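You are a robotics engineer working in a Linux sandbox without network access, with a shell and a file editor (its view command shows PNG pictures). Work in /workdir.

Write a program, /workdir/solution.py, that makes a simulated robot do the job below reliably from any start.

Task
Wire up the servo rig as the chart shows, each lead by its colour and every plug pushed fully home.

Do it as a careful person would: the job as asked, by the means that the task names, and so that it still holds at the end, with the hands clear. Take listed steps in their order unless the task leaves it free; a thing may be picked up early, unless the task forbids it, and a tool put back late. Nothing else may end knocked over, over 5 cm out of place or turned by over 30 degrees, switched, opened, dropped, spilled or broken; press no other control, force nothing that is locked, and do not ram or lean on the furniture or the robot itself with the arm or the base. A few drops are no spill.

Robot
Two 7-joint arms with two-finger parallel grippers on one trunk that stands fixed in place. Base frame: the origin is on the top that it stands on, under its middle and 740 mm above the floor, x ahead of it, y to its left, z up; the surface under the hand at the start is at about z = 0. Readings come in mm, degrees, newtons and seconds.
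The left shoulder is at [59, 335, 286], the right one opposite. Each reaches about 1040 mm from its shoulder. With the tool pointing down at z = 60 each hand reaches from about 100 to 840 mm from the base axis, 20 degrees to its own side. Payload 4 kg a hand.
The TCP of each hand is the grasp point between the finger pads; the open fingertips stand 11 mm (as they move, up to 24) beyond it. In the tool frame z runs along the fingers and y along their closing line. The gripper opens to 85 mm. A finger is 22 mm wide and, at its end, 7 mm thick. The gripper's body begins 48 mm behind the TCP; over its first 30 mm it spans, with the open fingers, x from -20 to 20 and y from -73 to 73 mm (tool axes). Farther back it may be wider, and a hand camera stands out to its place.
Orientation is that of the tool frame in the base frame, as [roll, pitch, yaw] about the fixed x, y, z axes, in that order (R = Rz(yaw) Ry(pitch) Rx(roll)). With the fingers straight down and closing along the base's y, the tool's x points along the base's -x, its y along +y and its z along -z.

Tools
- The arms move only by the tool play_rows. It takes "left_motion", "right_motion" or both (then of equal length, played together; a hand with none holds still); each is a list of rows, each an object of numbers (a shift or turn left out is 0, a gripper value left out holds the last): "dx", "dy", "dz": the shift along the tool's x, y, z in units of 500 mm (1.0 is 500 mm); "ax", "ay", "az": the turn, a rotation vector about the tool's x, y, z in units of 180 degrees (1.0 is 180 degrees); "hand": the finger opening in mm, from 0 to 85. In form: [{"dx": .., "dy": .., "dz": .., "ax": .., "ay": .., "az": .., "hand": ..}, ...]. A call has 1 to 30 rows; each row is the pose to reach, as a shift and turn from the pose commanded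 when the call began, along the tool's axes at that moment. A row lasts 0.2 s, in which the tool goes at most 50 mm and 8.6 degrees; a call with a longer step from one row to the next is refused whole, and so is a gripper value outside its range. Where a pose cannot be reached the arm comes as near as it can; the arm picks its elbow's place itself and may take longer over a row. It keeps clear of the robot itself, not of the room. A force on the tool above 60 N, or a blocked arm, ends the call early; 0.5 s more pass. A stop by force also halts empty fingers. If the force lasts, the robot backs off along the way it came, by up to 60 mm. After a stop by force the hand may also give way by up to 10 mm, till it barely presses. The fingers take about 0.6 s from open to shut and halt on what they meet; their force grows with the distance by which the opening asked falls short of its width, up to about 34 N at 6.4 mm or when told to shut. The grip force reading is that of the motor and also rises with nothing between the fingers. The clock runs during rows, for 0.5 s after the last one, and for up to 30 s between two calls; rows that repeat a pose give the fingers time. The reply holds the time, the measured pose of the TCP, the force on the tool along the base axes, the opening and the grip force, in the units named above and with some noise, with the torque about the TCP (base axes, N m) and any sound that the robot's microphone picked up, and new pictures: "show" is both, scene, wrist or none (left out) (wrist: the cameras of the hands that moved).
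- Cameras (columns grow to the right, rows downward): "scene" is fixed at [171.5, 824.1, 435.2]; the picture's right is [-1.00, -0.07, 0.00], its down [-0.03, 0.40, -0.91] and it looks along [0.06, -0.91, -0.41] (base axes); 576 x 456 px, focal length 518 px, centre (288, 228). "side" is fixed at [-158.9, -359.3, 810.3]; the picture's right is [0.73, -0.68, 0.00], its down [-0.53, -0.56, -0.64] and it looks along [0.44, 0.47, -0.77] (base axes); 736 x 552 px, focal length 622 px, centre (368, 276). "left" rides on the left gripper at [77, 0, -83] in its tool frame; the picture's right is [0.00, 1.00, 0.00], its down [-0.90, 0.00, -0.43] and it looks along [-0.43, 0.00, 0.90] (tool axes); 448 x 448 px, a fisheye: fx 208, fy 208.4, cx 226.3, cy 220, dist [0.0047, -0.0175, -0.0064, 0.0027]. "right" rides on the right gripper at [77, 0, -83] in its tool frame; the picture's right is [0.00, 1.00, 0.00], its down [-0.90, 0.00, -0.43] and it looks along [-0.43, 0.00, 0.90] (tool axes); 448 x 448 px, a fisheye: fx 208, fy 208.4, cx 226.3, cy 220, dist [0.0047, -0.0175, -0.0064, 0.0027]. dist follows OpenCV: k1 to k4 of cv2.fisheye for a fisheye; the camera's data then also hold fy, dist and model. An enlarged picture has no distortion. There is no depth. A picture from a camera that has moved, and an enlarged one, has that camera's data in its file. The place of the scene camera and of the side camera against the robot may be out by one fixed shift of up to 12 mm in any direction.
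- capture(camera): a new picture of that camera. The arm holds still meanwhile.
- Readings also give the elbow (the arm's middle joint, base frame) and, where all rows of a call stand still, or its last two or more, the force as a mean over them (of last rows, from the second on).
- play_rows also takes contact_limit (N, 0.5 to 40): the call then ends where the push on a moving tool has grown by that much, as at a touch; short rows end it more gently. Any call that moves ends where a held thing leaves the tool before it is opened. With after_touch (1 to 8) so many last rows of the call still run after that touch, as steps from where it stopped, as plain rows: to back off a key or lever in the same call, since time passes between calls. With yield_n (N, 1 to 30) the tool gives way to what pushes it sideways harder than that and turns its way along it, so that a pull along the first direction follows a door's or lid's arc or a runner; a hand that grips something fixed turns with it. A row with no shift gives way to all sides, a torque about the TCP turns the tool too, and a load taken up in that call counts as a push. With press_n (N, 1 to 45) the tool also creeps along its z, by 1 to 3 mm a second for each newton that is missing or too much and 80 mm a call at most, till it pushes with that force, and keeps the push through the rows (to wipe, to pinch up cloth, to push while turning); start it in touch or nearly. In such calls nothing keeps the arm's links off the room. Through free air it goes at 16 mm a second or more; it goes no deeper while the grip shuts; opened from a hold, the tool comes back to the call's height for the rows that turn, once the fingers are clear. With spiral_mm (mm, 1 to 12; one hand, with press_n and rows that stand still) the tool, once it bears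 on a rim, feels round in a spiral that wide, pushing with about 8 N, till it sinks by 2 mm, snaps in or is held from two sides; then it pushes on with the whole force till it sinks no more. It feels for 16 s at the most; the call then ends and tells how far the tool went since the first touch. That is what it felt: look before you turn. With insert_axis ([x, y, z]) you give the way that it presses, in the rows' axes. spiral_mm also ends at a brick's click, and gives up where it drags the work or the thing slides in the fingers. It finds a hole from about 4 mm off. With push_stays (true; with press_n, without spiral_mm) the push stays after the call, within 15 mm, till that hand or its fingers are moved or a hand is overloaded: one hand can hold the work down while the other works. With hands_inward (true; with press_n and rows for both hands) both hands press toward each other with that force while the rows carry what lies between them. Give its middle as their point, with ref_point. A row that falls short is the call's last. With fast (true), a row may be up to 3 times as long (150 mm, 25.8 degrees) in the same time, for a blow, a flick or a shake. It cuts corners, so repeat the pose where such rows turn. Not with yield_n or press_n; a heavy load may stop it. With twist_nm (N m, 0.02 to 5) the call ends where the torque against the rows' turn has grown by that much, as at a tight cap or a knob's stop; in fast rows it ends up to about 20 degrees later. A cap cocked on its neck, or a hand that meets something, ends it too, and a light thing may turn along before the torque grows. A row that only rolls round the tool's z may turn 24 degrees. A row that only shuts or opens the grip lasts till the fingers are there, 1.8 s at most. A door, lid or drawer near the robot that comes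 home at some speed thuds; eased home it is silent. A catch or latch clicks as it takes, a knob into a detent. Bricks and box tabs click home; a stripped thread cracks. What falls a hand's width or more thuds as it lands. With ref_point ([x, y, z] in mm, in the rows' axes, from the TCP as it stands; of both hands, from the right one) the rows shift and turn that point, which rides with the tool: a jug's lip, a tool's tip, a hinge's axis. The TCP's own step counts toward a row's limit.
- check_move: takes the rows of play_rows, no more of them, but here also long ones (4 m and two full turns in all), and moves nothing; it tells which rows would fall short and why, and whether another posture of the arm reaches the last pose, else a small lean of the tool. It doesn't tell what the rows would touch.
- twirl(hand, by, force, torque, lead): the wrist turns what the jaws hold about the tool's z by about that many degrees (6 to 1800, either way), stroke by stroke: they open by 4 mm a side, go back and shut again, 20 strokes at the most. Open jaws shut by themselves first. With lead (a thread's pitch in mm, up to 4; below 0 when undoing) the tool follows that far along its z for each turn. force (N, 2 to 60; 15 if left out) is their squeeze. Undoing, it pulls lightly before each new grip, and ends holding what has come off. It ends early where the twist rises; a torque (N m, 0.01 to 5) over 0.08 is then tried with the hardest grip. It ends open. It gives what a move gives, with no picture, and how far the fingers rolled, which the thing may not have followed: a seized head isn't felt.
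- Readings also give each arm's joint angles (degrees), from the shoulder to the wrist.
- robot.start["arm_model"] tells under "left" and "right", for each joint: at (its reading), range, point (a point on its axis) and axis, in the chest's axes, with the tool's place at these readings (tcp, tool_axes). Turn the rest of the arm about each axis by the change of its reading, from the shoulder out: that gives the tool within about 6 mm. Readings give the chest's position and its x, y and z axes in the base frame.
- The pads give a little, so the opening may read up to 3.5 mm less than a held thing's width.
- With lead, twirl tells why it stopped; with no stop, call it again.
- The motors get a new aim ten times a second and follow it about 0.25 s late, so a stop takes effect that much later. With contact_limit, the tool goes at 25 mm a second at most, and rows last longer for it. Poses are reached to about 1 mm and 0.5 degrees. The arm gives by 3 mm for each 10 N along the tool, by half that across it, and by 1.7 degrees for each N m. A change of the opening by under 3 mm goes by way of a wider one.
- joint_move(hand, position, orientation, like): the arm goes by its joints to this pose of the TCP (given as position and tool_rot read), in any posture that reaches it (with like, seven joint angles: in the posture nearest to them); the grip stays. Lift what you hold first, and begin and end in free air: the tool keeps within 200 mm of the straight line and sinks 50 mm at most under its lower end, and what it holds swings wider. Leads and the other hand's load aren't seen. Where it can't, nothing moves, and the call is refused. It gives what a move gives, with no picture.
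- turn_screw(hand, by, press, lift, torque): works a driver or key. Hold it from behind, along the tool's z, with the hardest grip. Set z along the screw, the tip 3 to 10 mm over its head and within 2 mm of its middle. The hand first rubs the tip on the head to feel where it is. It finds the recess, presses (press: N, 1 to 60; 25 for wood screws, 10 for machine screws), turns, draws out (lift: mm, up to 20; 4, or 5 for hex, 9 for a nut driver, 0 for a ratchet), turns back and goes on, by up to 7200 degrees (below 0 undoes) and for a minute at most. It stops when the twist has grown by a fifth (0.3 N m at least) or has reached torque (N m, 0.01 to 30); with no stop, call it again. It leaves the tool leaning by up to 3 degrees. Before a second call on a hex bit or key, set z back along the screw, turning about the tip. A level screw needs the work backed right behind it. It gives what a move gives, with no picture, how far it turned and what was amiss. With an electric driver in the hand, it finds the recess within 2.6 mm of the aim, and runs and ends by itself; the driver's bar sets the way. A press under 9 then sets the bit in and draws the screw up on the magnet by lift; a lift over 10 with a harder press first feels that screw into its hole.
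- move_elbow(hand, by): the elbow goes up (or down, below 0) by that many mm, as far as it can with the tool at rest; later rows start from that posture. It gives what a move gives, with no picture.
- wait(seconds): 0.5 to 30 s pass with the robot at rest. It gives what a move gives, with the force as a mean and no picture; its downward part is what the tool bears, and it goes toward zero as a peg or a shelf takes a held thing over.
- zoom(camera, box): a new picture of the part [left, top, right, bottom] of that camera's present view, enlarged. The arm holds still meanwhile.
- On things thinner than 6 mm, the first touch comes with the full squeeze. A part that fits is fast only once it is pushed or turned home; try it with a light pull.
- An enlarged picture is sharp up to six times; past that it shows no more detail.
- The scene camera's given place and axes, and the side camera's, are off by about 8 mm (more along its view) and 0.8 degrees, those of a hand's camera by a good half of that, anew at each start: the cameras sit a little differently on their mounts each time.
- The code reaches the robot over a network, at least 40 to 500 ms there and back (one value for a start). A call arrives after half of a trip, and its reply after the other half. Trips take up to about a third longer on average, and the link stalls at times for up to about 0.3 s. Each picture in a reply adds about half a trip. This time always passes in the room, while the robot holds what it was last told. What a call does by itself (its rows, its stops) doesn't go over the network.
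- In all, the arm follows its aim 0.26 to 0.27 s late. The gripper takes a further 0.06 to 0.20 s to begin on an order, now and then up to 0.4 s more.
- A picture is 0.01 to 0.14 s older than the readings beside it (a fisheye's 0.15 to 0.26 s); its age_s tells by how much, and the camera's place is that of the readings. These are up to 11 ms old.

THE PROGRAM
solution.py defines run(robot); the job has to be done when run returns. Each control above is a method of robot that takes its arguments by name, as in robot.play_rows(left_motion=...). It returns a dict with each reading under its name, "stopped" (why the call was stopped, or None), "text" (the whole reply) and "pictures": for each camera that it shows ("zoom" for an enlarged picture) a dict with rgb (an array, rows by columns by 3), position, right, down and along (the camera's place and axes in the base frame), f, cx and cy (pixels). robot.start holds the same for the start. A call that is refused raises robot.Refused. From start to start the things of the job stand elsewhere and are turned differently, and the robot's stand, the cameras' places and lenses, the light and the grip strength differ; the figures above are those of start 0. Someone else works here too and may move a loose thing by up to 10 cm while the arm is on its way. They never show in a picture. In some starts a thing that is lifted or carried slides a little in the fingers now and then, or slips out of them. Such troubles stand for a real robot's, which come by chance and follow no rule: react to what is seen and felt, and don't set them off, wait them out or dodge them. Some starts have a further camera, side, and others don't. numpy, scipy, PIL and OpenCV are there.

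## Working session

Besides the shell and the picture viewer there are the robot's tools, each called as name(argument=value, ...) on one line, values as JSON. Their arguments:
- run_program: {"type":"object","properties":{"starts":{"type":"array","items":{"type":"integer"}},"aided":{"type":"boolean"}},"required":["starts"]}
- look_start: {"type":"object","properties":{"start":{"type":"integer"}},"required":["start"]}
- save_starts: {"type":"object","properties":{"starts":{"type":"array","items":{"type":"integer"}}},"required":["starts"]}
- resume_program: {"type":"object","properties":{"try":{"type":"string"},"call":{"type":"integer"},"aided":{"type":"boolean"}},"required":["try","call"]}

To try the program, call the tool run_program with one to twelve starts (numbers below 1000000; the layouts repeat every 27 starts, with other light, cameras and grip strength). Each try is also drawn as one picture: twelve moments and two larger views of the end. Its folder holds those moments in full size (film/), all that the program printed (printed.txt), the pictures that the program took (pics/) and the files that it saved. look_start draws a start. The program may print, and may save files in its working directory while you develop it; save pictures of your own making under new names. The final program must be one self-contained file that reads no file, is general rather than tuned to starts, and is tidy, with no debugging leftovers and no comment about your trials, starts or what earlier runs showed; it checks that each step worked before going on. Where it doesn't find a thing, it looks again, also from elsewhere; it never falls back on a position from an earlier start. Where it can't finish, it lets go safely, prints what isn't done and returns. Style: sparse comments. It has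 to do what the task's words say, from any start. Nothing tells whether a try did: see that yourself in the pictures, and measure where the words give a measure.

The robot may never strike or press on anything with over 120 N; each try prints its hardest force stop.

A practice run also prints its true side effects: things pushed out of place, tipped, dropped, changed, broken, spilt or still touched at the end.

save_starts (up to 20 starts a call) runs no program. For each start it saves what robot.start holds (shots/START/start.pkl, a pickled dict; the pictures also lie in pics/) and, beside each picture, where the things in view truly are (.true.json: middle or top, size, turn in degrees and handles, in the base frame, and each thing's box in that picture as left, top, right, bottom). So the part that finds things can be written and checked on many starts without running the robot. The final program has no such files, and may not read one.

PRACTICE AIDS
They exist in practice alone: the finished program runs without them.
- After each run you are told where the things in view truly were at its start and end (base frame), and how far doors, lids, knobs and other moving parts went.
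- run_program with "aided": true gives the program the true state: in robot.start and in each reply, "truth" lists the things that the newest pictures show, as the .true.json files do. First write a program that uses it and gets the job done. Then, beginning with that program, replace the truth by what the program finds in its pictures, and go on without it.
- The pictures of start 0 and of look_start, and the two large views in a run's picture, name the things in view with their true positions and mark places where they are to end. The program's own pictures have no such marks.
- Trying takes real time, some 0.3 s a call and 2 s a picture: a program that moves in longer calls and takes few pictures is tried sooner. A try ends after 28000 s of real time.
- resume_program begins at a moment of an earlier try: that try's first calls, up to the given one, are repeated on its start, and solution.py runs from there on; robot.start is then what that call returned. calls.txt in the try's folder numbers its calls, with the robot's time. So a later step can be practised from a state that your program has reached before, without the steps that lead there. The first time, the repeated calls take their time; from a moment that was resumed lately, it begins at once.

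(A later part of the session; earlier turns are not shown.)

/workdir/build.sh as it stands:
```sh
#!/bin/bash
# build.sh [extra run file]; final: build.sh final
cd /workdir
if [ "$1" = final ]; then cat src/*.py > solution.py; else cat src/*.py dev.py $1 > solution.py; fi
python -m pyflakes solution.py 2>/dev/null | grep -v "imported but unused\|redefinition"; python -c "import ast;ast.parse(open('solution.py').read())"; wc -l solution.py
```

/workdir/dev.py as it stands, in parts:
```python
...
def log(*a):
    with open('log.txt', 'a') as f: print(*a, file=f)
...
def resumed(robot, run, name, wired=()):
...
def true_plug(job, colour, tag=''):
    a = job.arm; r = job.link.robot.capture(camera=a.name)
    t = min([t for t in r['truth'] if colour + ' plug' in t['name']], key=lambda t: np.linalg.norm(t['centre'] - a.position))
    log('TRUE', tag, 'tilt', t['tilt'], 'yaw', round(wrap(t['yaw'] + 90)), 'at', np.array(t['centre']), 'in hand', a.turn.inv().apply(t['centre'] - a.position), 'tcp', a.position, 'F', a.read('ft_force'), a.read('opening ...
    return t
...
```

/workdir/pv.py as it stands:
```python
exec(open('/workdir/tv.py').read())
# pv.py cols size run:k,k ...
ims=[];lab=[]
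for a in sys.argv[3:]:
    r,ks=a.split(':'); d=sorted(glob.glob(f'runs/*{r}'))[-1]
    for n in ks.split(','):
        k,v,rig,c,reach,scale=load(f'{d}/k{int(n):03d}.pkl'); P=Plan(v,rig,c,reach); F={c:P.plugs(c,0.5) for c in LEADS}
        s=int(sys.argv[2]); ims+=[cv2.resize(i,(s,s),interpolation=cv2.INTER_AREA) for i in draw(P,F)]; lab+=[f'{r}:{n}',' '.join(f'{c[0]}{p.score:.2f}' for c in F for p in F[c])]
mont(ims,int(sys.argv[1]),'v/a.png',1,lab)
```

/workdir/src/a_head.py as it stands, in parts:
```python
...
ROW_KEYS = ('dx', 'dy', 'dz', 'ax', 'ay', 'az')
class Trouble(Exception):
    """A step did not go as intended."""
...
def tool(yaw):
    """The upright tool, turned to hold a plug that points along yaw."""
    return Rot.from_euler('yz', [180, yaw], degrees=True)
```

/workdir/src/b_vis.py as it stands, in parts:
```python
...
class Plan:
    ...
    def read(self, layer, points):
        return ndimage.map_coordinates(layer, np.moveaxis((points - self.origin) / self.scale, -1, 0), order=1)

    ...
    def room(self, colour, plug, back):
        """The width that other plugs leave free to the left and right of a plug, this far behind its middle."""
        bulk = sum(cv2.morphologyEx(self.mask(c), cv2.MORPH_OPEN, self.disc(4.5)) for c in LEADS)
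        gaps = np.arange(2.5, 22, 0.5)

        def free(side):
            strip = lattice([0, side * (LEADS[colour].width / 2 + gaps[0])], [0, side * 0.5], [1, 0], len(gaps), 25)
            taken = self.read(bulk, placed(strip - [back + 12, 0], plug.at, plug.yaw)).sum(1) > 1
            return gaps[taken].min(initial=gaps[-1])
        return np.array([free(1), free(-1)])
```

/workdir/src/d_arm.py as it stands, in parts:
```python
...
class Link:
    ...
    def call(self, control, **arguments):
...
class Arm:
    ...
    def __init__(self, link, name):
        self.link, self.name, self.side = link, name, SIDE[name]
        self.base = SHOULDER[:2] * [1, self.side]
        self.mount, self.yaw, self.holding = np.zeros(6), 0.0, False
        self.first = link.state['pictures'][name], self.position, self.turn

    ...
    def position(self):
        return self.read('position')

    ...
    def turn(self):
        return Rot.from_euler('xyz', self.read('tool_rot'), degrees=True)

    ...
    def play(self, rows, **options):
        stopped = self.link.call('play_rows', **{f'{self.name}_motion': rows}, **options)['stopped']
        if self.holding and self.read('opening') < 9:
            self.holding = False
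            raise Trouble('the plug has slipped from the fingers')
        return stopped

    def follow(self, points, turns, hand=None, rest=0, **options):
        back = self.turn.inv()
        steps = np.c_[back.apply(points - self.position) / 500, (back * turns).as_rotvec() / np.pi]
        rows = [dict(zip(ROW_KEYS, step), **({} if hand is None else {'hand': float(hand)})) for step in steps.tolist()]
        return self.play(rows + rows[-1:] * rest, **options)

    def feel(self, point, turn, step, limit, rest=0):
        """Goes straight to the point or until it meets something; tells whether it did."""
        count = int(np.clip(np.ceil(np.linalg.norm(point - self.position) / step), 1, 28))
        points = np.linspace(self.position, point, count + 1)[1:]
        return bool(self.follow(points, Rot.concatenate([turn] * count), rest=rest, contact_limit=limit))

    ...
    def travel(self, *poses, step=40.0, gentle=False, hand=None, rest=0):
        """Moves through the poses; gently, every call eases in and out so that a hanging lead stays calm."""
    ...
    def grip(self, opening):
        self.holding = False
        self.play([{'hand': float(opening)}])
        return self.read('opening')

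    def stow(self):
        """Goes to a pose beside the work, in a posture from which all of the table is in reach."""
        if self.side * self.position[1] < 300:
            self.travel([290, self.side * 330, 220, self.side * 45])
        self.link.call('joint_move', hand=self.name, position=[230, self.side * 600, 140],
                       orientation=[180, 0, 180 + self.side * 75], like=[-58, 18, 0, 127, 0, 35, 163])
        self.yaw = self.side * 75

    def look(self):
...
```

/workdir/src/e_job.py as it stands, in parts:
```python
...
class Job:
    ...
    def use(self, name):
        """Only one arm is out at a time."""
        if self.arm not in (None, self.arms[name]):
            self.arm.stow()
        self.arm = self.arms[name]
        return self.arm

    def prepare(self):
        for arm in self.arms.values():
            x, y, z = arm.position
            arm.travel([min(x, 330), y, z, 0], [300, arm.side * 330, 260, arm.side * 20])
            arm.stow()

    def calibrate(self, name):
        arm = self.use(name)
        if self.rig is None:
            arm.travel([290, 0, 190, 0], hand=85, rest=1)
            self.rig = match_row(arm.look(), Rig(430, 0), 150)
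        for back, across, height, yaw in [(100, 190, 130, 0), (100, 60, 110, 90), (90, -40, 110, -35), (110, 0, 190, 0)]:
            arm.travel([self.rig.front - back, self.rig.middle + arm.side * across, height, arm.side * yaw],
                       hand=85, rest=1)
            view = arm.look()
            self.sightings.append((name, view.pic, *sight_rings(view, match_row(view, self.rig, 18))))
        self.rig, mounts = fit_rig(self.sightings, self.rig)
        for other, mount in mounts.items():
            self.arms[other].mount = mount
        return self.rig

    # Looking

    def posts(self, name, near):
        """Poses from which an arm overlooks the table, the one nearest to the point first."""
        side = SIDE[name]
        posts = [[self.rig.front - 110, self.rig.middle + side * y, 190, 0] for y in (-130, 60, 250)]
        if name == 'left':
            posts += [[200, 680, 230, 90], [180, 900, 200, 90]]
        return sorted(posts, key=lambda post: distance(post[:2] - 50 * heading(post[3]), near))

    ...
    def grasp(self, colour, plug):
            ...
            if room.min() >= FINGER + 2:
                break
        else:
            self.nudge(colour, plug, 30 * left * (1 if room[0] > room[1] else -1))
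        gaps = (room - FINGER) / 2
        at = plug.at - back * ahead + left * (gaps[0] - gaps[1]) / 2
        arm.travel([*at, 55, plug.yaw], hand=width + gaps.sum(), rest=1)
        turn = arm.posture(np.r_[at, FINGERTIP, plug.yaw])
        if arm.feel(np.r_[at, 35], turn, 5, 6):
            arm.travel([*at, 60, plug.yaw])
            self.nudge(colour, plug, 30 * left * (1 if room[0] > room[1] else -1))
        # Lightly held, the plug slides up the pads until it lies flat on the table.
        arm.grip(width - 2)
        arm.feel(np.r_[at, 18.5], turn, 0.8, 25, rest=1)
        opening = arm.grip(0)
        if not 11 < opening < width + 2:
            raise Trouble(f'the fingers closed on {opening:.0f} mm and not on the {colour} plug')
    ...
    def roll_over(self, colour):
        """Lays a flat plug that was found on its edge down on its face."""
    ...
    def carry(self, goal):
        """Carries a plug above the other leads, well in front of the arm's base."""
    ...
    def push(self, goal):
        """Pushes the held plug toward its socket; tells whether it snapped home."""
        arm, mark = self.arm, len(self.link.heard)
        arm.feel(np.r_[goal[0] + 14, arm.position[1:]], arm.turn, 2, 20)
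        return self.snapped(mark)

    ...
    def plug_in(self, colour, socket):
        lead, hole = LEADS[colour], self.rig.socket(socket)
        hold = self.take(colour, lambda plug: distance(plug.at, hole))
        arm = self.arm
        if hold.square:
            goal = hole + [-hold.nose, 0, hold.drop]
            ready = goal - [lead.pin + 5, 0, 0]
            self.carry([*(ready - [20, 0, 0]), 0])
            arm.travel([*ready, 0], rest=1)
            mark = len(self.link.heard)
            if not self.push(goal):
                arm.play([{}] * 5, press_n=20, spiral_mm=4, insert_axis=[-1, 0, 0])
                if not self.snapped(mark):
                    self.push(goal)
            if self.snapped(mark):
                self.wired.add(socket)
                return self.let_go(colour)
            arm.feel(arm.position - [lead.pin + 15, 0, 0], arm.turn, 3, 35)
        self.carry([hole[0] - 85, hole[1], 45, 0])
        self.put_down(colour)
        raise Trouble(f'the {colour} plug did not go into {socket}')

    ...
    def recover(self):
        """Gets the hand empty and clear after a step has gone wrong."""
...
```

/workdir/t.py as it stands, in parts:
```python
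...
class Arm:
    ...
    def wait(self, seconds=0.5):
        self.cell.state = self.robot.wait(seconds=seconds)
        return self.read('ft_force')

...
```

View /workdir/v/a.png

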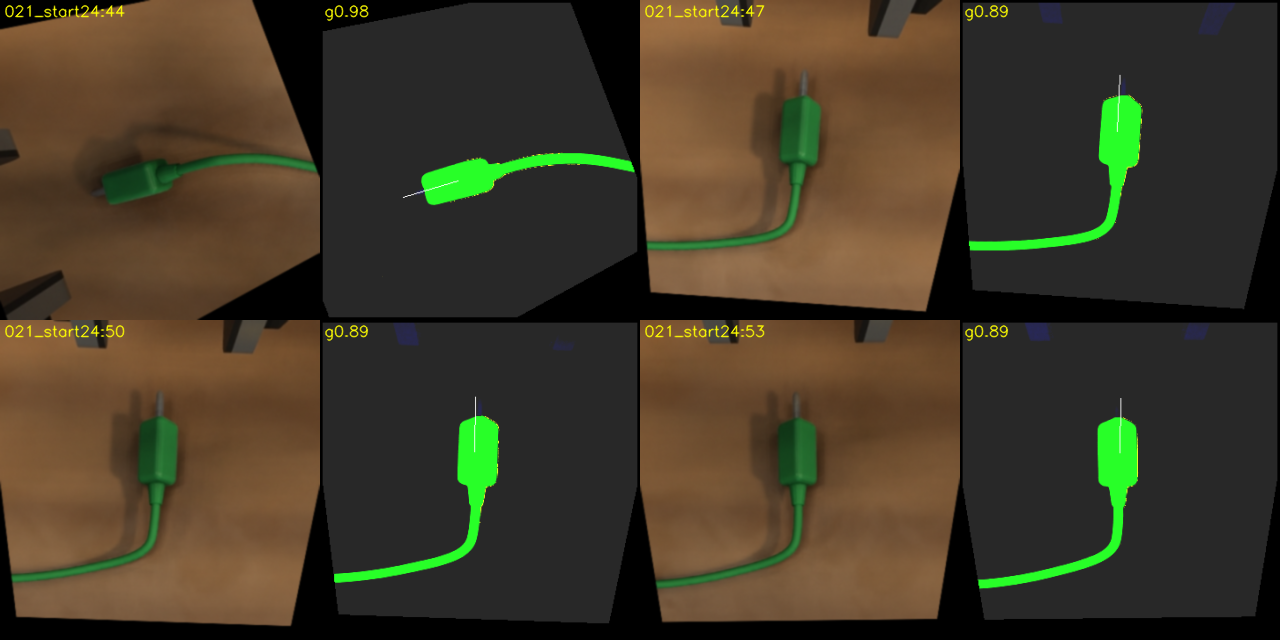

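```bash
cd /workdir && for s in 15 12 25 3 24 5 18; do echo "=== $s"; grep -B4 -A4 "^< push = False" runs/021_start$s/log.txt | grep "^  #\|^TRUE\|^> push" | sed 's/ J \[[^]]*\]//; s/STOP stopped in row//; s/(.* hand)//' | cut -c1-150; done
```

```text
=== 15
  #185 402s r 6 [ 395.8 -146.2   48.5] [180.  -0. 180.] F [-1.  0.  1.] o 18.2 32.1  
  #186 403s r 2 [ 413.2 -149.7   47.3] [180.   0. 180.] F [-1.  0.  1.] o 18.2 32.6  
> push [ 428.8 -149.9   47.1]
  #187 406s r 15 [ 420.6 -152.8   45. ] [-180.   -1. -180.] F [-2. -0. -1.] o 18.2 32.3   13 : the force on the tool changed by as much as was asked; 
  #188 412s r 5 [ 429.1 -149.9   46.5] [-180.   -2. -180.] F [-2. -0. -0.] o 18.2 32.2 HEARD snap  5 : it sank and bears again, or is held from two si
  #189 413s r 1 [ 429.2 -149.9   46.5] [-180.   -2. -180.] F [0. 0. 0.] o 31.9 0.1  
  #190 415s r 4 [ 375.6 -149.7  139.3] [ 180.    0. -180.] F [-0.  1. -1.] o 31.9 0.2  
  #202 432s r 6 [388.6 -59.5  49.9] [-180.    0.  180.] F [-1.  0.  0.] o 13.7 32.5  
  #203 433s r 2 [410.  -59.6  46.9] [180.  -0. 180.] F [ 0. -1. -1.] o 13.7 32.5  
> push [428.8 -59.9  47.3]
  #204 436s r 17 [417.3 -59.5  45.6] [ 180.   -0. -180.] F [-2. -1.  1.] o 13.7 32.0   13 : the force on the tool changed by as much as was asked; the
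  #205 440s r 5 [431.  -60.1  48.3] [-180.   -2. -180.] F [-2. -1.  0.] o 13.7 31.9 HEARD snap  5 : it sank and bears again, or is held from two sides
  #206 441s r 1 [431.1 -60.1  48.3] [-180.   -2. -180.] F [ 1.  0. -0.] o 28.0 0.0  
  #207 443s r 4 [373.8 -62.2 141.3] [-180.    0. -180.] F [-0. -1. -0.] o 28.0 0.1  
  #240 510s l 22 [ 389.8 -105.4   47.8] [-180.    0. -180.] F [1. 0. 0.] o 14.4 33.0  
  #241 511s l 2 [ 409.2 -106.    45.4] [ 180.   -0. -180.] F [-0.  0. -0.] o 14.4 32.9  
> push [ 428.8 -104.9   47.2]
  #242 514s l 17 [ 417.2 -105.2   47.7] [180.  -1. 180.] F [-0.  0.  1.] o 14.4 32.5   13 : the force on the tool changed by as much as was asked; the
  #243 518s l 5 [ 429.8 -105.3   48.4] [179.  -2. 180.] F [-1.  0. -0.] o 14.4 32.8 HEARD snap  5 : it sank and bears again, or is held from two sides
  #244 520s l 1 [ 429.9 -105.3   48.4] [179.  -2. 180.] F [0. 1. 0.] o 28.0 0.0  
  #245 521s l 4 [ 377.3 -106.5  139.9] [ 180.    0. -180.] F [ 0.  1. -1.] o 28.0 0.1  
=== 12
  #179 371s r 7 [388.8 -59.9  47.9] [ 180.    0. -180.] F [ 0. -0. -0.] o 14.0 23.0  
  #180 372s r 2 [407.7 -61.4  46.1] [ 180.    0. -180.] F [ 0. -1. -0.] o 14.0 23.4  
> push [428.  -60.4  47.1]
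  #181 375s r 18 [417.  -60.3  46.5] [ 180.   -0. -180.] F [-1. -1.  1.] o 14.0 23.3   13 : the force on the tool changed by as much as was asked; the
  #182 379s r 5 [430.3 -60.2  47.7] [-180.   -2. -180.] F [-1.  0.  0.] o 14.0 23.0 HEARD snap  5 : it sank and bears again, or is held from two sides
  #183 380s r 1 [430.4 -60.2  47.7] [-180.   -2. -180.] F [-1.  0.  0.] o 28.1 0.1  
  #184 382s r 4 [376.1 -60.3 140. ] [180.   0. 180.] F [-0. -0. -0.] o 28.1 0.0  
  #200 411s l 16 [389.7 251.4  48.5] [-180.    0. -180.] F [ 0.  0. -0.] o 13.9 23.4  
  #201 412s l 2 [408.3 249.4  47.6] [180.  -0. 180.] F [ 0. -0. -1.] o 13.9 23.0  
> push [428.  249.6  47.2]
  #202 416s l 17 [421.3 249.4  47.9] [180.  -0. 180.] F [-2.  0.  2.] o 13.9 23.0   14 : the force on the tool changed by as much as was asked; the co
  #203 420s l 5 [429.  250.2  49.7] [180.  -3. 180.] F [-1.  0.  0.] o 13.9 23.1   5 : it sank and bears again, or is held from two sides; the command
> push [428.  249.6  47.2]
  #204 422s l 7 [429.4 250.3  49.8] [180.  -4. 180.] F [-2.  0.  2.] o 13.9 22.9   7 : the force on the tool changed by as much as was asked; the comm
  #205 425s l 10 [400.  250.1  48.6] [180.  -3. 180.] F [-0. -0. -0.] o 13.9 23.4  
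  #206 427s l 7 [361.3 249.5  46.2] [-180.    0. -180.] F [-0.  0. -0.] o 13.9 22.6  
=== 25
  #226 457s l 16 [387.5 248.3  47.2] [-180.    0. -180.] F [-0. -0. -0.] o 14.0 32.5  
  #227 458s l 2 [409.2 249.   47.3] [180.   0. 180.] F [0. 1. 1.] o 14.0 32.8  
> push [428.4 250.   47.4]
  #228 462s l 17 [419.7 249.9  48.6] [180.  -1. 180.] F [-2. -0.  3.] o 14.0 32.0   13 : the force on the tool changed by as much as was asked; the co
  #229 465s l 5 [432.1 249.9  49.2] [180.  -2. 179.] F [-2.  0. -0.] o 14.0 32.4 HEARD snap  5 : it sank and bears again, or is held from two sides; t
  #230 466s l 1 [432.3 249.9  49.2] [180.  -2. 179.] F [-0. -0.  0.] o 27.7 0.1  
  #231 467s l 4 [374.  249.4 139.8] [180.  -0. 180.] F [ 1. -1.  0.] o 27.7 0.0  
=== 3
  #110 277s r 6 [ 394.1 -276.7   47. ] [ 180.    0. -180.] F [1. 0. 0.] o 18.1 35.8  
  #111 278s r 2 [ 412.5 -273.8   48.9] [ 180.    0. -180.] F [ 0.  0. -1.] o 18.1 35.4  
> push [ 428.  -275.1   47.2]
  #112 281s r 15 [ 422.1 -272.5   47.9] [-180.   -1.  180.] F [-2. -0. -0.] o 18.1 35.6   13 : the force on the tool changed by as much as was asked; 
  #113 286s r 5 [ 431.4 -274.7   47.9] [ 180.   -2. -180.] F [-1.  1. -0.] o 18.1 35.2 HEARD snap  5 : it sank and bears again, or is held from two si
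  #114 287s r 1 [ 431.6 -274.6   48. ] [ 180.   -2. -180.] F [-0. -0. -1.] o 32.2 0.0  
  #115 288s r 4 [ 374.8 -274.6  138.8] [-180.    0. -180.] F [1. 1. 1.] o 32.2 0.0  
=== 24
  #120 286s r 6 [ 391.2 -275.3   45.3] [180.   0. 180.] F [-1. -0.  0.] o 17.9 42.3  
  #121 287s r 2 [ 412.4 -275.7   47.5] [180.  -0. 180.] F [1. 2. 1.] o 17.9 42.1  
> push [ 427.2 -275.4   47.5]
  #122 290s r 15 [ 420.3 -276.4   47.2] [-180.   -2.  180.] F [-2. -0.  0.] o 17.9 42.4   12 : the force on the tool changed by as much as was asked; 
  #123 294s r 5 [ 429.4 -275.2   48.9] [ 180.   -4. -180.] F [-1.  0.  0.] o 17.9 42.3 HEARD snap  5 : it sank and bears again, or is held from two si
  #124 295s r 1 [ 429.5 -275.2   49. ] [ 180.   -4. -180.] F [0. 0. 0.] o 31.5 0.0  
  #125 297s r 4 [ 371.5 -275.6  139.9] [-180.   -0. -180.] F [0. 0. 0.] o 31.5 0.1  
  #210 469s l 15 [386.1 349.4  49.9] [-180.    0. -180.] F [-0. -0. -1.] o 13.9 40.0  
  #211 470s l 2 [408.2 348.8  48. ] [180.  -0. 180.] F [-1. -0. -0.] o 13.9 40.7  
> push [427.2 349.6  47.7]
  #212 474s l 17 [416.7 349.3  47.4] [180.  -1. 180.] F [-3.  0.  1.] o 13.9 40.0   13 : the force on the tool changed by as much as was asked; the co
  #213 479s l 5 [427.2 349.9  51.2] [-180.   -2.  180.] F [-2. -1.  0.] o 13.9 40.2   5 : it sank and bears again, or is held from two sides; the comm
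> push [427.2 349.6  47.7]
  #214 481s l 7 [429.2 350.1  51.3] [-180.   -3.  180.] F [-2. -2.  0.] o 13.9 41.1   7 : the force on the tool changed by as much as was asked; the c
  #215 484s l 10 [399.4 350.8  51.5] [180.  -2. 180.] F [ 1.  0. -0.] o 13.9 40.1  
  #216 486s l 6 [358.9 349.6  43.1] [-180.   -0. -180.] F [-0.  0. -1.] o 13.9 40.2  
=== 5
  #213 459s l 15 [339.7 296.7  50.8] [-180.    0. -180.] F [ 0. -0.  0.] o 13.9 21.8  
  #214 460s l 2 [356.3 299.8  46.5] [ 180.   -0. -180.] F [-0.  0. -0.] o 13.9 21.9  
> push [377.3 300.2  47.4]
  #215 464s l 18 [368.4 301.4  43.5] [180.  -1. 180.] F [-2. -0. -1.] o 13.9 21.5   15 : the force on the tool changed by as much as was asked; the co
  #216 473s l 5 [376.7 300.   49.2] [179.  -1. 180.] F [-2.  0. -1.] o 13.9 21.5   5 : it sank and bears again, or is held from two sides; the command
> push [377.3 300.2  47.4]
  #217 476s l 8 [379.3 300.   48.2] [179.  -3. 180.] F [-18.  -2.   3.] o 13.9 22.2  
  #218 479s l 10 [361.1 300.1  48.6] [179.  -1. 180.] F [ 0. -0.  0.] o 13.9 21.8  
  #219 481s l 7 [306.8 299.9  42.8] [ 180.    0. -180.] F [-1. -1.  0.] o 13.9 22.1  
=== 18
  #208 432s l 15 [385.2 348.4  50.4] [-180.   -0. -180.] F [ 0.  0. -1.] o 14.2 38.5  
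  #209 433s l 2 [408.5 349.2  47.2] [-180.    0.  180.] F [ 0. -0.  0.] o 14.2 37.8  
> push [428.1 349.7  47.4]
  #210 436s l 17 [418.8 349.7  46.9] [-180.   -0.  180.] F [-2.  1.  1.] o 14.2 38.7   12 : the force on the tool changed by as much as was asked; the
  #211 440s l 5 [430.5 349.8  49. ] [ 180.   -3. -180.] F [-1.  0. -0.] o 14.2 38.6   5 : it sank and bears again, or is held from two sides; the comm
> push [428.1 349.7  47.4]
  #212 442s l 6 [431.  349.8  49.5] [ 180.   -5. -180.] F [-18.  -1.   7.] o 14.2 38.5  
  #213 445s l 10 [412.  349.6  48.5] [ 180.   -4. -180.] F [-1. -1. -0.] o 14.2 38.2  
  #214 447s l 7 [359.2 351.   45.5] [-180.    0. -180.] F [ 1. -0. -1.] o 14.2 38.4  
```

```bash
cd /workdir && for s in 15 12 25 3 5 18 14 22 23; do echo -n "$s: "; grep "\] left capture\|\] right zoom\|\] left zoom" runs/021_start$s/log.txt | tail -9 | cut -d']' -f2- | grep -o "[rygb]\[[-0-9, ]*\]/[-0-9]*,[0-9]*" | sort -u | tr '\n' ' '; echo; done
```

```text
15: b[430, -150, 28]/1,95 b[431, -375, 30]/0,90 g[433, -105, 30]/-180,90 g[433, 250, 30]/0,90 r[431, 140, 30]/0,90 r[431, 30, 29]/-180,92 y[433, -260, 30]/0,90 y[433, -60, 30]/0,89 
12: b[431, -150, 30]/0,90 b[431, -375, 30]/0,89 g[433, -105, 30]/-180,90 g[433, 250, 30]/57,91 r[431, 140, 30]/0,90 r[431, 30, 30]/-180,89 y[433, -260, 30]/0,89 y[433, -60, 30]/0,89 
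25: b[431, -150, 30]/0,90 b[431, -375, 30]/0,90 g[433, -105, 30]/-180,90 g[433, 250, 30]/0,90 r[431, 140, 30]/0,90 r[431, 30, 30]/-180,92 y[433, -260, 30]/0,90 y[433, -60, 30]/0,90 
3: b[431, -275, 31]/0,88 b[431, -50, 30]/0,90 g[433, -5, 30]/179,90 g[433, 350, 30]/0,90 r[431, 130, 29]/-180,92 r[431, 240, 30]/0,89 y[433, -160, 30]/0,89 y[433, 40, 30]/0,90 
5: b[381, -100, 30]/0,91 b[381, -325, 30]/0,90 g[383, -55, 30]/-180,89 g[383, 300, 30]/116,90 r[381, 190, 30]/0,90 r[381, 80, 30]/0,89 y[383, -10, 30]/0,91 y[383, -210, 30]/0,89 
18: b[431, -275, 30]/0,89 b[431, -50, 30]/0,90 g[433, -5, 30]/-180,90 g[433, 350, 30]/150,90 r[431, 130, 30]/-90,90 r[431, 240, 30]/0,90 y[433, -160, 30]/0,90 y[433, 40, 30]/0,90 
14: b[381, -275, 30]/0,90 b[381, -50, 30]/0,89 g[383, -5, 30]/-180,90 g[383, 350, 30]/0,90 r[381, 130, 30]/-180,90 r[381, 240, 31]/0,88 y[383, -160, 30]/0,90 y[383, 40, 30]/0,90 
22: b[431, -275, 30]/-1,89 b[431, -50, 30]/0,90 g[433, -5, 30]/-180,90 g[433, 350, 30]/0,90 r[431, 130, 30]/-180,90 r[431, 240, 30]/0,90 y[433, -160, 30]/0,90 y[433, 40, 30]/0,89 
23: b[431, -100, 30]/0,89 b[431, -325, 30]/0,89 g[433, -55, 30]/-180,90 g[433, 300, 30]/0,90 r[431, 190, 30]/0,90 r[431, 80, 30]/-180,90 y[433, -10, 30]/0,90 y[433, -210, 30]/0,90 
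```

```bash
cd /workdir && cat > x.py <<'E'

def run(robot):
    job = Job(robot); job.prepare(); arm = job.use('right')
    arm.travel([330, -200, 150, 0], rest=3)
    r = robot.wait(seconds=3); job.link.state.update(r)
    cmd, rot = arm.position, arm.turn
    def go(p, step, **o):
        nonlocal cmd
        n = int(np.ceil(np.linalg.norm(p - cmd) / step)); pts = np.linspace(cmd, p, n + 1)[1:]
        rows = [dict(zip(ROW_KEYS, (rot.inv().apply(q - cmd) / 500).tolist())) for q in pts]
        r = job.link.call('play_rows', right_motion=rows, **o); cmd = np.array(p, float)
        log('ERR', step, arm.position - cmd, r['stopped']); return r
    for p in ([300, -50, 110], [330, -250, 60], [250, -100, 160], [340, -150, 60]):
        go(np.array(p), 25)
        for k in range(4):
            job.link.state.update(robot.wait(seconds=0.5)); log('ERR wait', arm.position - cmd)
        go(np.array(p) + [10, 0, 0], 2); go(np.array(p) + [20, 0, 0], 2, contact_limit=20)
    go(np.array([300, -150, 60]), 10)
    r = go(np.array([300, -150, 0]), 3, contact_limit=5); log(r['text'])
    job.link.state.update(robot.wait(seconds=0.5)); log(arm.position)
    cmd = arm.position
    go(cmd + [0, 0, 20], 2)
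    job.link.state.update(robot.wait(seconds=2)); log('ERR wait', arm.position - cmd)
    r = go(np.array([300, -150, 0]), 3, contact_limit=25); log(r['text'])
    job.link.state.update(robot.wait(seconds=0.5)); log(arm.position)
    cmd = arm.position
    go(cmd + [0, 0, 20], 2)
    job.link.state.update(robot.wait(seconds=2)); log('ERR wait', arm.position - cmd)
E
./build.sh x.py
```

```text
869 solution.py
```

run_program(starts=[0], aided=true)

```text
start 0: the program ran to its end; ended at 77 s after 43 calls; force stops 0; side effects: none; picture: runs/022_start0/film.png
truly, at the start (base frame, mm): red lead middle [257.0, -244.0, 3.0]; red plug middle [176.0, -120.0, 7.0], turned 20.0 degrees; red plug middle [216.0, -101.0, 7.0], turned 23.0 degrees; yellow lead middle [196.0, 208.0, 3.0]; yellow plug middle [186.0, 57.0, 7.0], turned -175.0 degrees; yellow plug middle [230.0, 61.0, 7.0], turned -175.0 degrees; green lead middle [248.0, -156.0, 4.0]; green plug middle [273.0, 24.0, 7.0], turned -17.0 degrees; green plug middle [315.0, 11.0, 7.0], turned -10.0 degrees; blue lead middle [329.0, 331.0, 3.0]; blue plug middle [273.0, 193.0, 7.0], turned 166.0 degrees; blue plug middle [316.0, 183.0, 7.0], turned 166.0 degrees; wiring chart middle [580.0, 98.0, 161.0], turned -88.0 degrees; purple t-shirt middle [567.0, 550.0, 345.0]
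truly, at the end (base frame, mm): red lead middle [257.0, -244.0, 3.0]; red plug middle [176.0, -120.0, 7.0], turned 20.0 degrees; red plug middle [216.0, -101.0, 7.0], turned 23.0 degrees; yellow lead middle [196.0, 208.0, 3.0]; yellow plug middle [186.0, 57.0, 7.0], turned -175.0 degrees; yellow plug middle [230.0, 61.0, 7.0], turned -175.0 degrees; green lead middle [248.0, -156.0, 4.0]; green plug middle [273.0, 24.0, 7.0], turned -17.0 degrees; green plug middle [315.0, 11.0, 7.0], turned -10.0 degrees; blue lead middle [329.0, 331.0, 3.0]; blue plug middle [273.0, 193.0, 7.0], turned 166.0 degrees; blue plug middle [316.0, 183.0, 7.0], turned 166.0 degrees; wiring chart middle [580.0, 98.0, 161.0], turned -88.0 degrees; purple t-shirt middle [567.0, 550.0, 345.0]
```

```bash
cd /workdir && grep -v "^  #" runs/022_start0/log.txt | cut -c1-420 | grep -v "^right_\|^left_\|^chest\|^clock"
```

```text
> prepare
ERR 25 [-0.7 -0.2  1.4] None
ERR wait [-0.5 -0.5  1.9]
ERR wait [-0.5 -0.5  1.8]
ERR wait [-0.5 -0.5  1.8]
ERR wait [-0.5 -0.5  1.8]
ERR 2 [0.  0.4 2. ] None
ERR 2 [ 0.6 -0.9  1.4] None
ERR 25 [ 0.2 -0.4  0.1] None
ERR wait [ 0.4 -0.2  1.3]
ERR wait [ 0.4 -0.2  1.3]
ERR wait [ 0.4 -0.2  1.3]
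ERR wait [ 0.4 -0.2  1.3]
ERR 2 [-0.2  0.4  0.9] None
ERR 2 [0.1 0.  1.2] None
ERR 25 [-0.6 -0.6  1.7] None
ERR wait [-0.5 -0.8  1.5]
ERR wait [-0.4 -0.8  1.5]
ERR wait [-0.4 -0.8  1.5]
ERR wait [-0.4 -0.8  1.5]
ERR 2 [-0.3 -1.4  1.4] None
ERR 2 [ 0.2 -0.6  1.1] None
ERR 25 [-0.5  0.5  0.5] None
ERR wait [-0.6  0.7  0.8]
ERR wait [-0.6  0.7  0.7]
ERR wait [-0.6  0.7  0.8]
ERR wait [-0.6  0.7  0.8]
ERR 2 [-0.2  0.1  0.9] None
ERR 2 [0.1 0.4 0.8] None
ERR 10 [0.2 0.2 0.9] None
ERR 3 [-0.1  0.5 14.3] stopped in row 18 (right hand): the force on the tool changed by as much as was asked; the commanded pose now lies on the row's line, as far along as the tool got
right joints allow a turn about the tool's z of: [360.0, -110.0]
stopped in row 18 (right hand): the force on the tool changed by as much as was asked; the commanded pose now lies on the row's line, as far along as the tool got
[ 299.9 -149.3   14.3]
ERR 2 [ 0.4  0.  -0.9] None
ERR wait [ 0.3  0.  -1.1]
ERR 3 [ 0.   2.5 12.5] stopped in row 12 (right hand): the force on the tool changed by as much as was asked; the commanded pose now lies on the row's line, as far along as the tool got
right joints allow a turn about the tool's z of: [360.0, -110.0]
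stopped in row 12 (right hand): the force on the tool changed by as much as was asked; the commanded pose now lies on the row's line, as far along as the tool got
[ 299.7 -149.    13.3]
ERR 2 [ 0.  -1.1 -2. ] None
ERR wait [-0.2 -1.1 -2.3]
```

```bash
cd /workdir && grep -o "\[k0[0-9]*\].*" runs/021_start4/log.txt | sed 's/ \(left\|right\) \(zoom\|capture\).* b\[\(.*\) b\[/ b[\3 b[/' | sed -n '20,50p' | cut -c1-120; awk '/^> roll_over/{c++} c==1' runs/021_start4/log.txt | head -16 | sed 's/ J \[[^]]*\]//' | cut -c1-160; python pv.py 6 210 021_start4:30,33,38,41,44,47
```

```text
[k020] b[353, 188, 7]/-108,90 b[395, 175, 7]/-108,90
[k021] b[353, 188, 7]/-108,90 b[395, 175, 7]/-108,90
[k022] b[353, 188, 7]/-108,90 b[395, 175, 7]/-108,90
[k023] b[353, 188, 7]/-108,90 b[395, 175, 7]/-108,90
[k024] b[353, 188, 7]/-108,90 b[395, 175, 7]/-108,90
[k025] b[353, 188, 7]/-108,90 b[395, 175, 7]/-108,90
[k026] b[353, 188, 7]/-108,90 b[395, 175, 7]/-108,90
[k027] b[376, -273, 9]/-15,81 b[388, -101, 9]/-9,90
[k028] b[376, -273, 9]/-15,81 b[388, -101, 9]/-9,90
[k029] b[376, -273, 9]/-15,81 b[388, -101, 9]/-9,90
[k030] b[376, -273, 9]/-15,81 b[388, -101, 9]/-9,90
[k031] b[431, -275, 30]/0,90 b[389, -100, 9]/1,90
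[k032] b[431, -275, 30]/0,90 b[389, -100, 9]/1,90
[k033] b[431, -275, 30]/0,90 b[389, -100, 9]/1,90
[k034] b[431, -275, 30]/0,90 b[389, -100, 9]/3,90
[k035] b[431, -275, 30]/0,90 b[389, -100, 9]/3,90
[k036] b[431, -275, 30]/0,90 b[389, -100, 9]/3,90
[k037] b[431, -275, 30]/0,90 b[389, -100, 9]/3,90
[k038] b[431, -275, 30]/0,90 b[389, -99, 9]/8,90
[k039] b[431, -275, 30]/0,90 b[389, -99, 9]/8,90
[k040] b[431, -275, 30]/0,90 b[389, -99, 9]/8,90
[k041] b[431, -275, 30]/0,90 b[339, -130, 9]/-15,90
[k042] b[431, -275, 30]/0,90 b[339, -130, 9]/-15,90
[k043] b[431, -275, 30]/0,90 b[339, -130, 9]/-15,90
[k044] b[431, -275, 30]/0,90 b[333, -131, 9]/-14,90
[k045] b[431, -275, 30]/0,90 b[333, -131, 9]/-14,90
[k046] b[431, -275, 30]/0,90 b[333, -131, 9]/-14,90
[k047] b[431, -275, 30]/0,90 b[334, -130, 9]/-11,90
[k048] b[431, -275, 30]/0,90 b[334, -130, 9]/-11,90
[k049] b[431, -275, 30]/0,90 b[334, -130, 9]/-11,90
[k050] b[431, -275, 30]/0,90 b[335, -130, 9]/3,90
> roll_over blue
> carry [324.54 -109.92 70.00 0]
  #175 357s r 6 [ 325.7 -108.8   71.6] [-180.   -0. -180.] F [ 0. -0. -0.] o 14.0 23.0  
  #176 360s r 10 [ 323.9 -110.    70.3] [-115.    0.  180.] F [0. 0. 1.] o 14.0 23.4  
  #177 362s r 9 [ 324.6 -110.    38.4] [-115.   -0.  180.] F [ 0. -1.  0.] o 14.0 23.5  
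  #178 363s r 1 [ 324.5 -110.    38.5] [-115.   -0.  180.] F [-1.  0. -0.] o 33.8 0.0  
  #179 367s r 15 [324.3 -68.7  98.8] [-115.   -0.  180.] F [1. 0. 1.] o 33.8 0.0  
  #180 370s r 11 [ 325.5 -109.4  120.2] [ 180.    0. -180.] F [-0.  0.  0.] o 33.8 0.1  
!! TROUBLE in roll_over the blue plug lay on its edge
> recover
  #181 371s r 1 [ 325.6 -109.4  120.2] [-180.    0. -180.] F [ 0.  0. -0.] o 33.8 0.1  
  #182 371s r 1 [ 324.7 -108.8  130.2] [-180.    0.  180.] F [ 0. -1. -0.] o 33.8 0.0  
> plug_in blue DATA
> take blue function
> find blue
  #183 373s r 4 [334.6 -21.  188. ] [-180.   -0.  180.] F [-0. -1.  0.] o 50.0 0.1  
```

View /workdir/v/a.png

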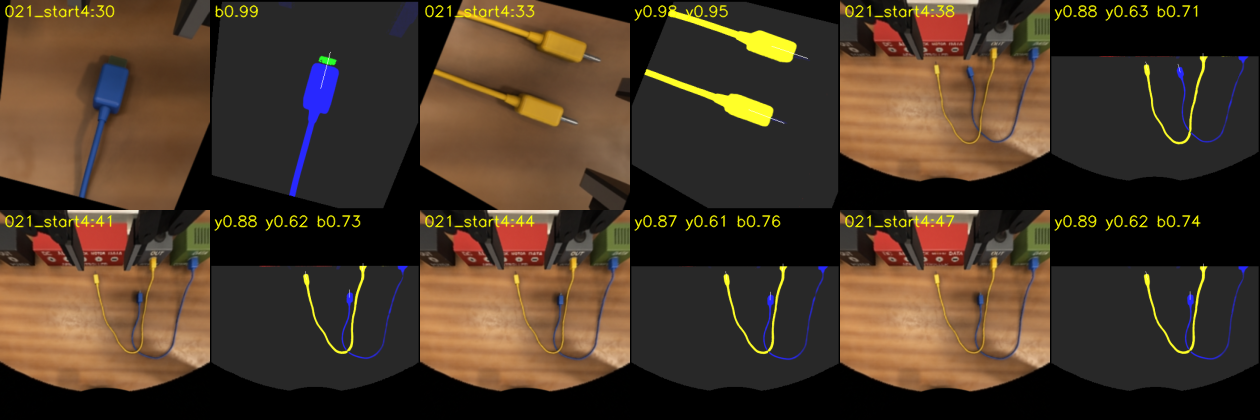

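```bash
cd /workdir && awk '/^> plug_in red DC/{c++} c==1' runs/021_start12/log.txt | sed 's/ J \[[^]]*\]//; s/ y\[.*//' | cut -c1-150 | grep -v "^  #[0-9]* [0-9]*s"; awk '/^> plug_in red DC/{c++} c==2' runs/021_start12/log.txt | sed 's/ J \[[^]]*\]//; s/ y\[.*//' | cut -c1-150 | grep -v "^  #[0-9]* [0-9]*s" | head -20; echo =====;  awk '/^> plug_in red DC/{c++} c==1' runs/021_start18/log.txt | sed 's/ J \[[^]]*\]//; s/ y\[.*//' | cut -c1-150 | tail -28 | head -20; grep -n "35[3-9]\.[0-9] s" runs/021_start4/calls.txt
```

```text
> plug_in red DC
> take red function
> find red
  #281 [k059] left capture   r[431, 140, 30]/0,90 r[275, 592, 7]/-87,90
< plugs red 0.45 = []
  #283 [k060] left capture   r[431, 140, 30]/0,90 r[275, 592, 7]/-87,90
< plugs red 0.45 = []
  #285 [k061] left capture   r[431, 140, 30]/0,90 r[275, 592, 7]/-87,90
< plugs red 0.45 = [P(429.0,135.7/-3 0.59)]
  #287 [k062] left capture   r[431, 140, 30]/0,90 r[275, 592, 7]/-87,90
< plugs red 0.45 = [P(425.1,151.9/-1 0.60)]
  #289 [k063] left capture   r[431, 140, 30]/0,90 r[275, 592, 7]/-87,90
< plugs red 0.45 = []
  #293 [k064] right capture   r[431, 140, 30]/0,90 r[275, 592, 7]/-87,90
< plugs red 0.45 = [P(424.7,146.5/-1 0.52)]
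  #295 [k065] right capture   r[431, 140, 30]/0,90 r[275, 592, 7]/-87,90
< plugs red 0.45 = [P(424.9,162.7/1 0.57)]
  #296 [k066] right zoom [332, 199, 408, 275]  r[431, 140, 30]/0,90 r[275, 592, 7]/-87,90
< plugs red 0.50 = []
  #298 [k067] right capture   r[431, 140, 30]/0,90 r[275, 592, 7]/-87,90
< plugs red 0.45 = []
!! TROUBLE in find no loose red plug is to be seen
> recover
> plug_in red DC
> take red function
> find red
  #303 [k068] left capture   r[431, 140, 30]/0,90 r[275, 592, 7]/-87,90
< plugs red 0.45 = []
  #305 [k069] left capture   r[431, 140, 30]/0,90 r[275, 592, 7]/-87,90
< plugs red 0.45 = [P(276.0,592.3/92 0.78)]
  #306 [k070] left zoom [122, 72, 228, 178]  r[431, 140, 30]/0,90 r[275, 592, 7]/-87,90
< plugs red 0.50 = [P(275.7,592.6/93 0.98)]
< find = [P(275.7,592.6/93 0.98)]
> grasp red P(275.7,592.6/93 0.98)
> hover red P(275.7,592.6/93 0.98)
  #308 [k071] left zoom [160, 133, 288, 261]  r[431, 140, 30]/0,90 r[275, 592, 7]/-87,90
< plugs red 0.50 = [P(276.5,593.7/93 0.99)]
< hover = [Plan P(276.5,593.7/93 0.99)]
< room red P(276.5,593.7/93 0.99) 4 = [21.5 21.5]
< grasp = [17.00 17.20 True]
TRUE held tilt 90 yaw -87 at [278. 591.  29.] in hand [-2.2 -0.3 17.1] tcp [277.8 588.8  46.1] F [ 0.4 -0.4 -0.4] 14.0 22.4
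< take = [17.00 17.20 True]
> carry [393.03 29.62 47.20 0]
=====
< find = [P(247.0,689.1/100 0.94)]
> grasp red P(247.0,689.1/100 0.94)
> hover red P(247.0,689.1/100 0.94)
  #284 577s l 7 [245.7 687.9 119.6] [-180.   -0.  -80.] F [-0. -1.  0.] o 27.4 0.1  
  #285 [k062] left zoom [162, 140, 288, 266]  r[431, 240, 30]/0,91 r[246, 689, 7]/-80,90
< plugs red 0.50 = [P(247.1,689.6/100 0.99)]
< hover = [Plan P(247.1,689.6/100 0.99)]
< room red P(247.1,689.6/100 0.99) 4 = [21.5 21.5]
  #286 579s l 3 [247.2 686.2  53.4] [180.   0. -80.] F [ 0. -0. -1.] o 27.4 0.1  
  #287 580s l 4 [247.8 686.5  36.1] [-180.   -0.  -80.] F [-0.  0.  0.] o 27.4 0.0  
  #288 581s l 1 [247.8 686.6  36.4] [-180.   -0.  -80.] F [0. 0. 1.] o 14.0 5.0  
  #289 585s l 24 [248.6 686.9  36.1] [180.   0. -80.] F [ 0. -0.  2.] o 14.0 5.4  STOP stopped in row 17 (left hand): the force on the tool changed by
  #290 587s l 1 [248.3 687.   36.2] [-180.    0.  -80.] F [ 1. -1.  4.] o 14.0 38.7  
  #291 588s l 1 [246.8 686.1  48.9] [-180.    0.  -80.] F [-0.  0. -1.] o 14.0 39.1  
< grasp = [17.00 29.20 False]
TRUE held tilt 90 yaw -80 at [246. 688.  20.] in hand [-2.   0.5 28.9] tcp [246.8 686.1  48.9] F [-0.1  0.2 -0.7] 14.0 39.1
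< take = [17.00 29.20 False]
> carry [360.06 129.70 45 0]
  #292 592s l 15 [373.5 432.1 157.5] [-180.   -0. -133.] F [ 1.  1. -1.] o 14.0 38.6  
  #293 595s l 15 [360.4 129.1  44.2] [-180.   -0. -180.] F [-1.  1. -0.] o 14.0 39.4  
178:178 353.5 s play_rows
179:179 354.7 s play_rows
180:180 355.5 s play_rows
181:181 357.3 s play_rows
182:182 359.9 s play_rows
```

```bash
cd /workdir && grep "^  #\(280\|282\|284\|286\|288\|302\|304\) " runs/021_start12/log.txt | cut -c1-70; python pv.py 4 320 021_start12:59,60,68,69
```

```text
  #280 558s l 21 [179.2 898.2 201.2] [-180.    0.  -90.] F [0. 0. 0.] 
  #282 560s l 7 [202.  681.2 231.8] [180.   0. -90.] F [0. 0. 1.] o 50
  #284 565s l 15 [334.3 191.7 190.2] [180.   0. 180.] F [-0. -0. -0.] 
  #286 567s l 6 [333.7  -0.3 190.7] [-180.    0. -180.] F [ 0. -0.  1.
  #288 569s l 6 [ 335.3 -191.1  191.7] [-180.    0. -180.] F [ 0. -0. 
  #302 592s l 9 [178.7 904.2 199.1] [-180.   -0.  -90.] F [-0.  0. -1.
  #304 595s l 7 [202.3 676.5 231.1] [180.   0. -90.] F [1. 1. 1.] o 50
```

View /workdir/v/a.png

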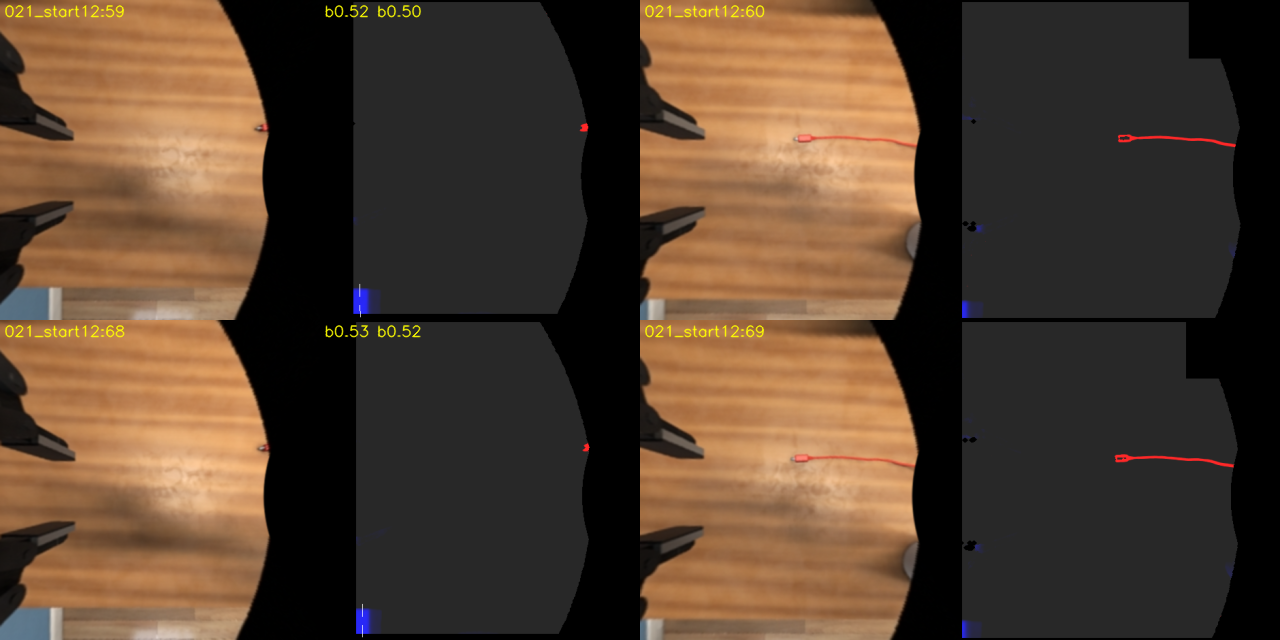

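```bash
cd /workdir && python - <<'E'
import re
def sub(f,a,b):
    s=open(f).read(); assert s.count(a)==1,(f,a,s.count(a)); open(f,'w').write(s.replace(a,b))
sub('src/d_arm.py',"""        self.mount, self.yaw, self.holding = np.zeros(6), 0.0, False
""","""        self.mount, self.lag, self.yaw, self.holding = np.zeros(6), 0.0, 0.0, False
""")
sub('src/d_arm.py',"""        back = self.turn.inv()
        steps = np.c_[back.apply(points - self.position) / 500, (back * turns).as_rotvec() / np.pi]
        rows = [dict(zip(ROW_KEYS, step), **({} if hand is None else {'hand': float(hand)})) for step in steps.tolist()]
        return self.play(rows + rows[-1:] * rest, **options)
""","""        \"\"\"Rows count from the commanded pose, which the measured one lags by a little.\"\"\"
        back = self.turn.inv()
        steps = np.c_[back.apply(points - self.position - self.lag) / 500, (back * turns).as_rotvec() / np.pi]
        rows = [dict(zip(ROW_KEYS, step), **({} if hand is None else {'hand': float(hand)})) for step in steps.tolist()]
        self.lag = 0.0
        stopped = self.play(rows + rows[-1:] * rest, **options)
        if not stopped:
            self.lag = np.clip(0.6 * (points[-1] - self.position), -4, 4)
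        return stopped
""")
sub('src/d_arm.py',"        self.yaw = self.side * 75\n","        self.lag, self.yaw = 0.0, self.side * 75\n")
sub('src/b_vis.py',"gaps = np.arange(2.5, 22, 0.5)","gaps = np.arange(5, 22, 0.5)")
sub('src/e_job.py',"posts += [[200, 680, 230, 90], [180, 900, 200, 90]]","posts += [[270, 540, 210, 90], [200, 700, 230, 90], [180, 900, 200, 90]]")
sub('src/e_job.py',"np.r_[at, 35], turn","np.r_[at, 32], turn")
sub('src/e_job.py',"        return self.rig\n\n    # Looking","\n    # Looking")
sub('src/e_job.py',"""            ready = goal - [lead.pin + 5, 0, 0]
            self.carry([*(ready - [20, 0, 0]), 0])
            arm.travel([*ready, 0], rest=1)
""","""            self.carry([*(goal - [lead.pin + 26, 0, 0]), 0])
            for gap in (15, 5):
                arm.travel([*(goal - [lead.pin + gap, 0, 0]), 0], step=2.5)
""")
sub('src/e_job.py',"arm.feel(np.r_[goal[0] + 14, arm.position[1:]], arm.turn, 2, 20)","arm.feel(goal + [14, 0, 0], tool(0), 2, 20)")
E
cat > x.py <<'E'

def roll(job, angle, over):
    arm = job.arm
    spot = np.array([job.rig.front - 120, job.rig.middle - 110, 110])
    job.carry([*spot, 0])
    a = np.r_[np.linspace(0, over, 16)[1:], np.linspace(over, angle, 8)[1:]]
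    turns = Rot.from_euler('x', a[:, None], degrees=True) * tool(0)
    arm.follow(np.tile(spot, (len(a), 1)), turns)
    arm.follow((spot - [0, 0, 45])[None], turns[-1:])
    arm.feel(spot - [0, 0, 90], turns[-1], 3, 5)
    true_plug(job, 'blue', 'down')
    arm.grip(24)
    true_plug(job, 'blue', 'open')
    arm.feel(arm.position + turns[-1].apply([0, 0, -35]) + [0, 0, 8], turns[-1], 4, 15)
    true_plug(job, 'blue', 'away')
    arm.follow((arm.position + [0, 0, 45])[None], turns[-1:])
    arm.travel([*spot[:2], 130, 0])
    true_plug(job, 'blue', 'up')
    job.expected['blue'] = spot
    raise Trouble('rolled')

def run(robot):
    job = resumed(robot, '021_start4', 'right', ['COMPUTER', 'JOYSTICK']); job.arm.holding = True
    plan = [(60, 61), (60, 100), (-60, -100), (-60, -100)]
    Job.roll_over = lambda self, c: roll(self, *plan.pop(0))
    try: job.roll_over('blue')
    except Trouble: pass
    for k in range(3):
        try: job.plug_in('blue', 'DATA'); break
        except Trouble: job.recover()
E
./build.sh x.py
```

```text
875 solution.py
```

resume_program(try="021_start4", call=181, aided=true)

```text
start 4: the program ran to its end; ended at 451 s after 62 calls; force stops 0; side effects: none; picture: runs/023_start4/film.png
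truly, at the start (base frame, mm): red lead middle [186.0, -169.0, 5.0]; red plug middle [169.0, -17.0, 7.0], turned 6.0 degrees; red plug middle [192.0, -27.0, 7.0], turned 0.0 degrees; yellow lead middle [276.0, 253.0, 3.0]; yellow plug middle [204.0, 120.0, 7.0], turned 160.0 degrees; yellow plug middle [245.0, 105.0, 7.0], turned 160.0 degrees; green lead middle [222.0, -158.0, 3.0]; green plug middle [285.0, 12.0, 7.0], turned -24.0 degrees; green plug middle [324.0, -9.0, 7.0], turned -28.0 degrees; blue lead middle [419.0, 315.0, 25.0]; blue plug middle [353.0, 188.0, 7.0], turned 162.0 degrees; blue plug middle [395.0, 175.0, 7.0], turned 162.0 degrees; wiring chart middle [625.0, -10.0, 161.0], turned -91.0 degrees; purple t-shirt middle [617.0, 550.0, 345.0]; light switch rocker middle [734.0, -450.0, 403.0], turned to 7.0 degrees (shut -7.0, open 7.0)
truly, at the end (base frame, mm): red lead middle [145.0, -168.0, 3.0]; red plug middle [157.0, -21.0, 7.0], turned 0.0 degrees; red plug middle [190.0, -28.0, 7.0], turned -11.0 degrees; yellow lead middle [275.0, 253.0, 3.0]; yellow plug middle [202.0, 122.0, 7.0], turned 159.0 degrees; yellow plug middle [245.0, 105.0, 7.0], turned 160.0 degrees; green lead middle [294.0, 751.0, 4.0]; green plug middle [235.0, 877.0, 11.0], turned 3.0 degrees; green plug middle [326.0, 963.0, 7.0], turned 5.0 degrees; blue lead middle [252.0, -204.0, 6.0]; blue plug middle [431.0, -275.0, 30.0], turned -90.0 degrees; blue plug middle [334.0, -64.0, 9.0], turned -66.0 degrees; wiring chart middle [625.0, -10.0, 161.0], turned -91.0 degrees; purple t-shirt middle [617.0, 550.0, 345.0]
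truly, parts that move: light switch rocker turns from -7 (shut) to 7 (open) degrees: 7 at the start, 7 to 7 on the way, 7 at the end
```

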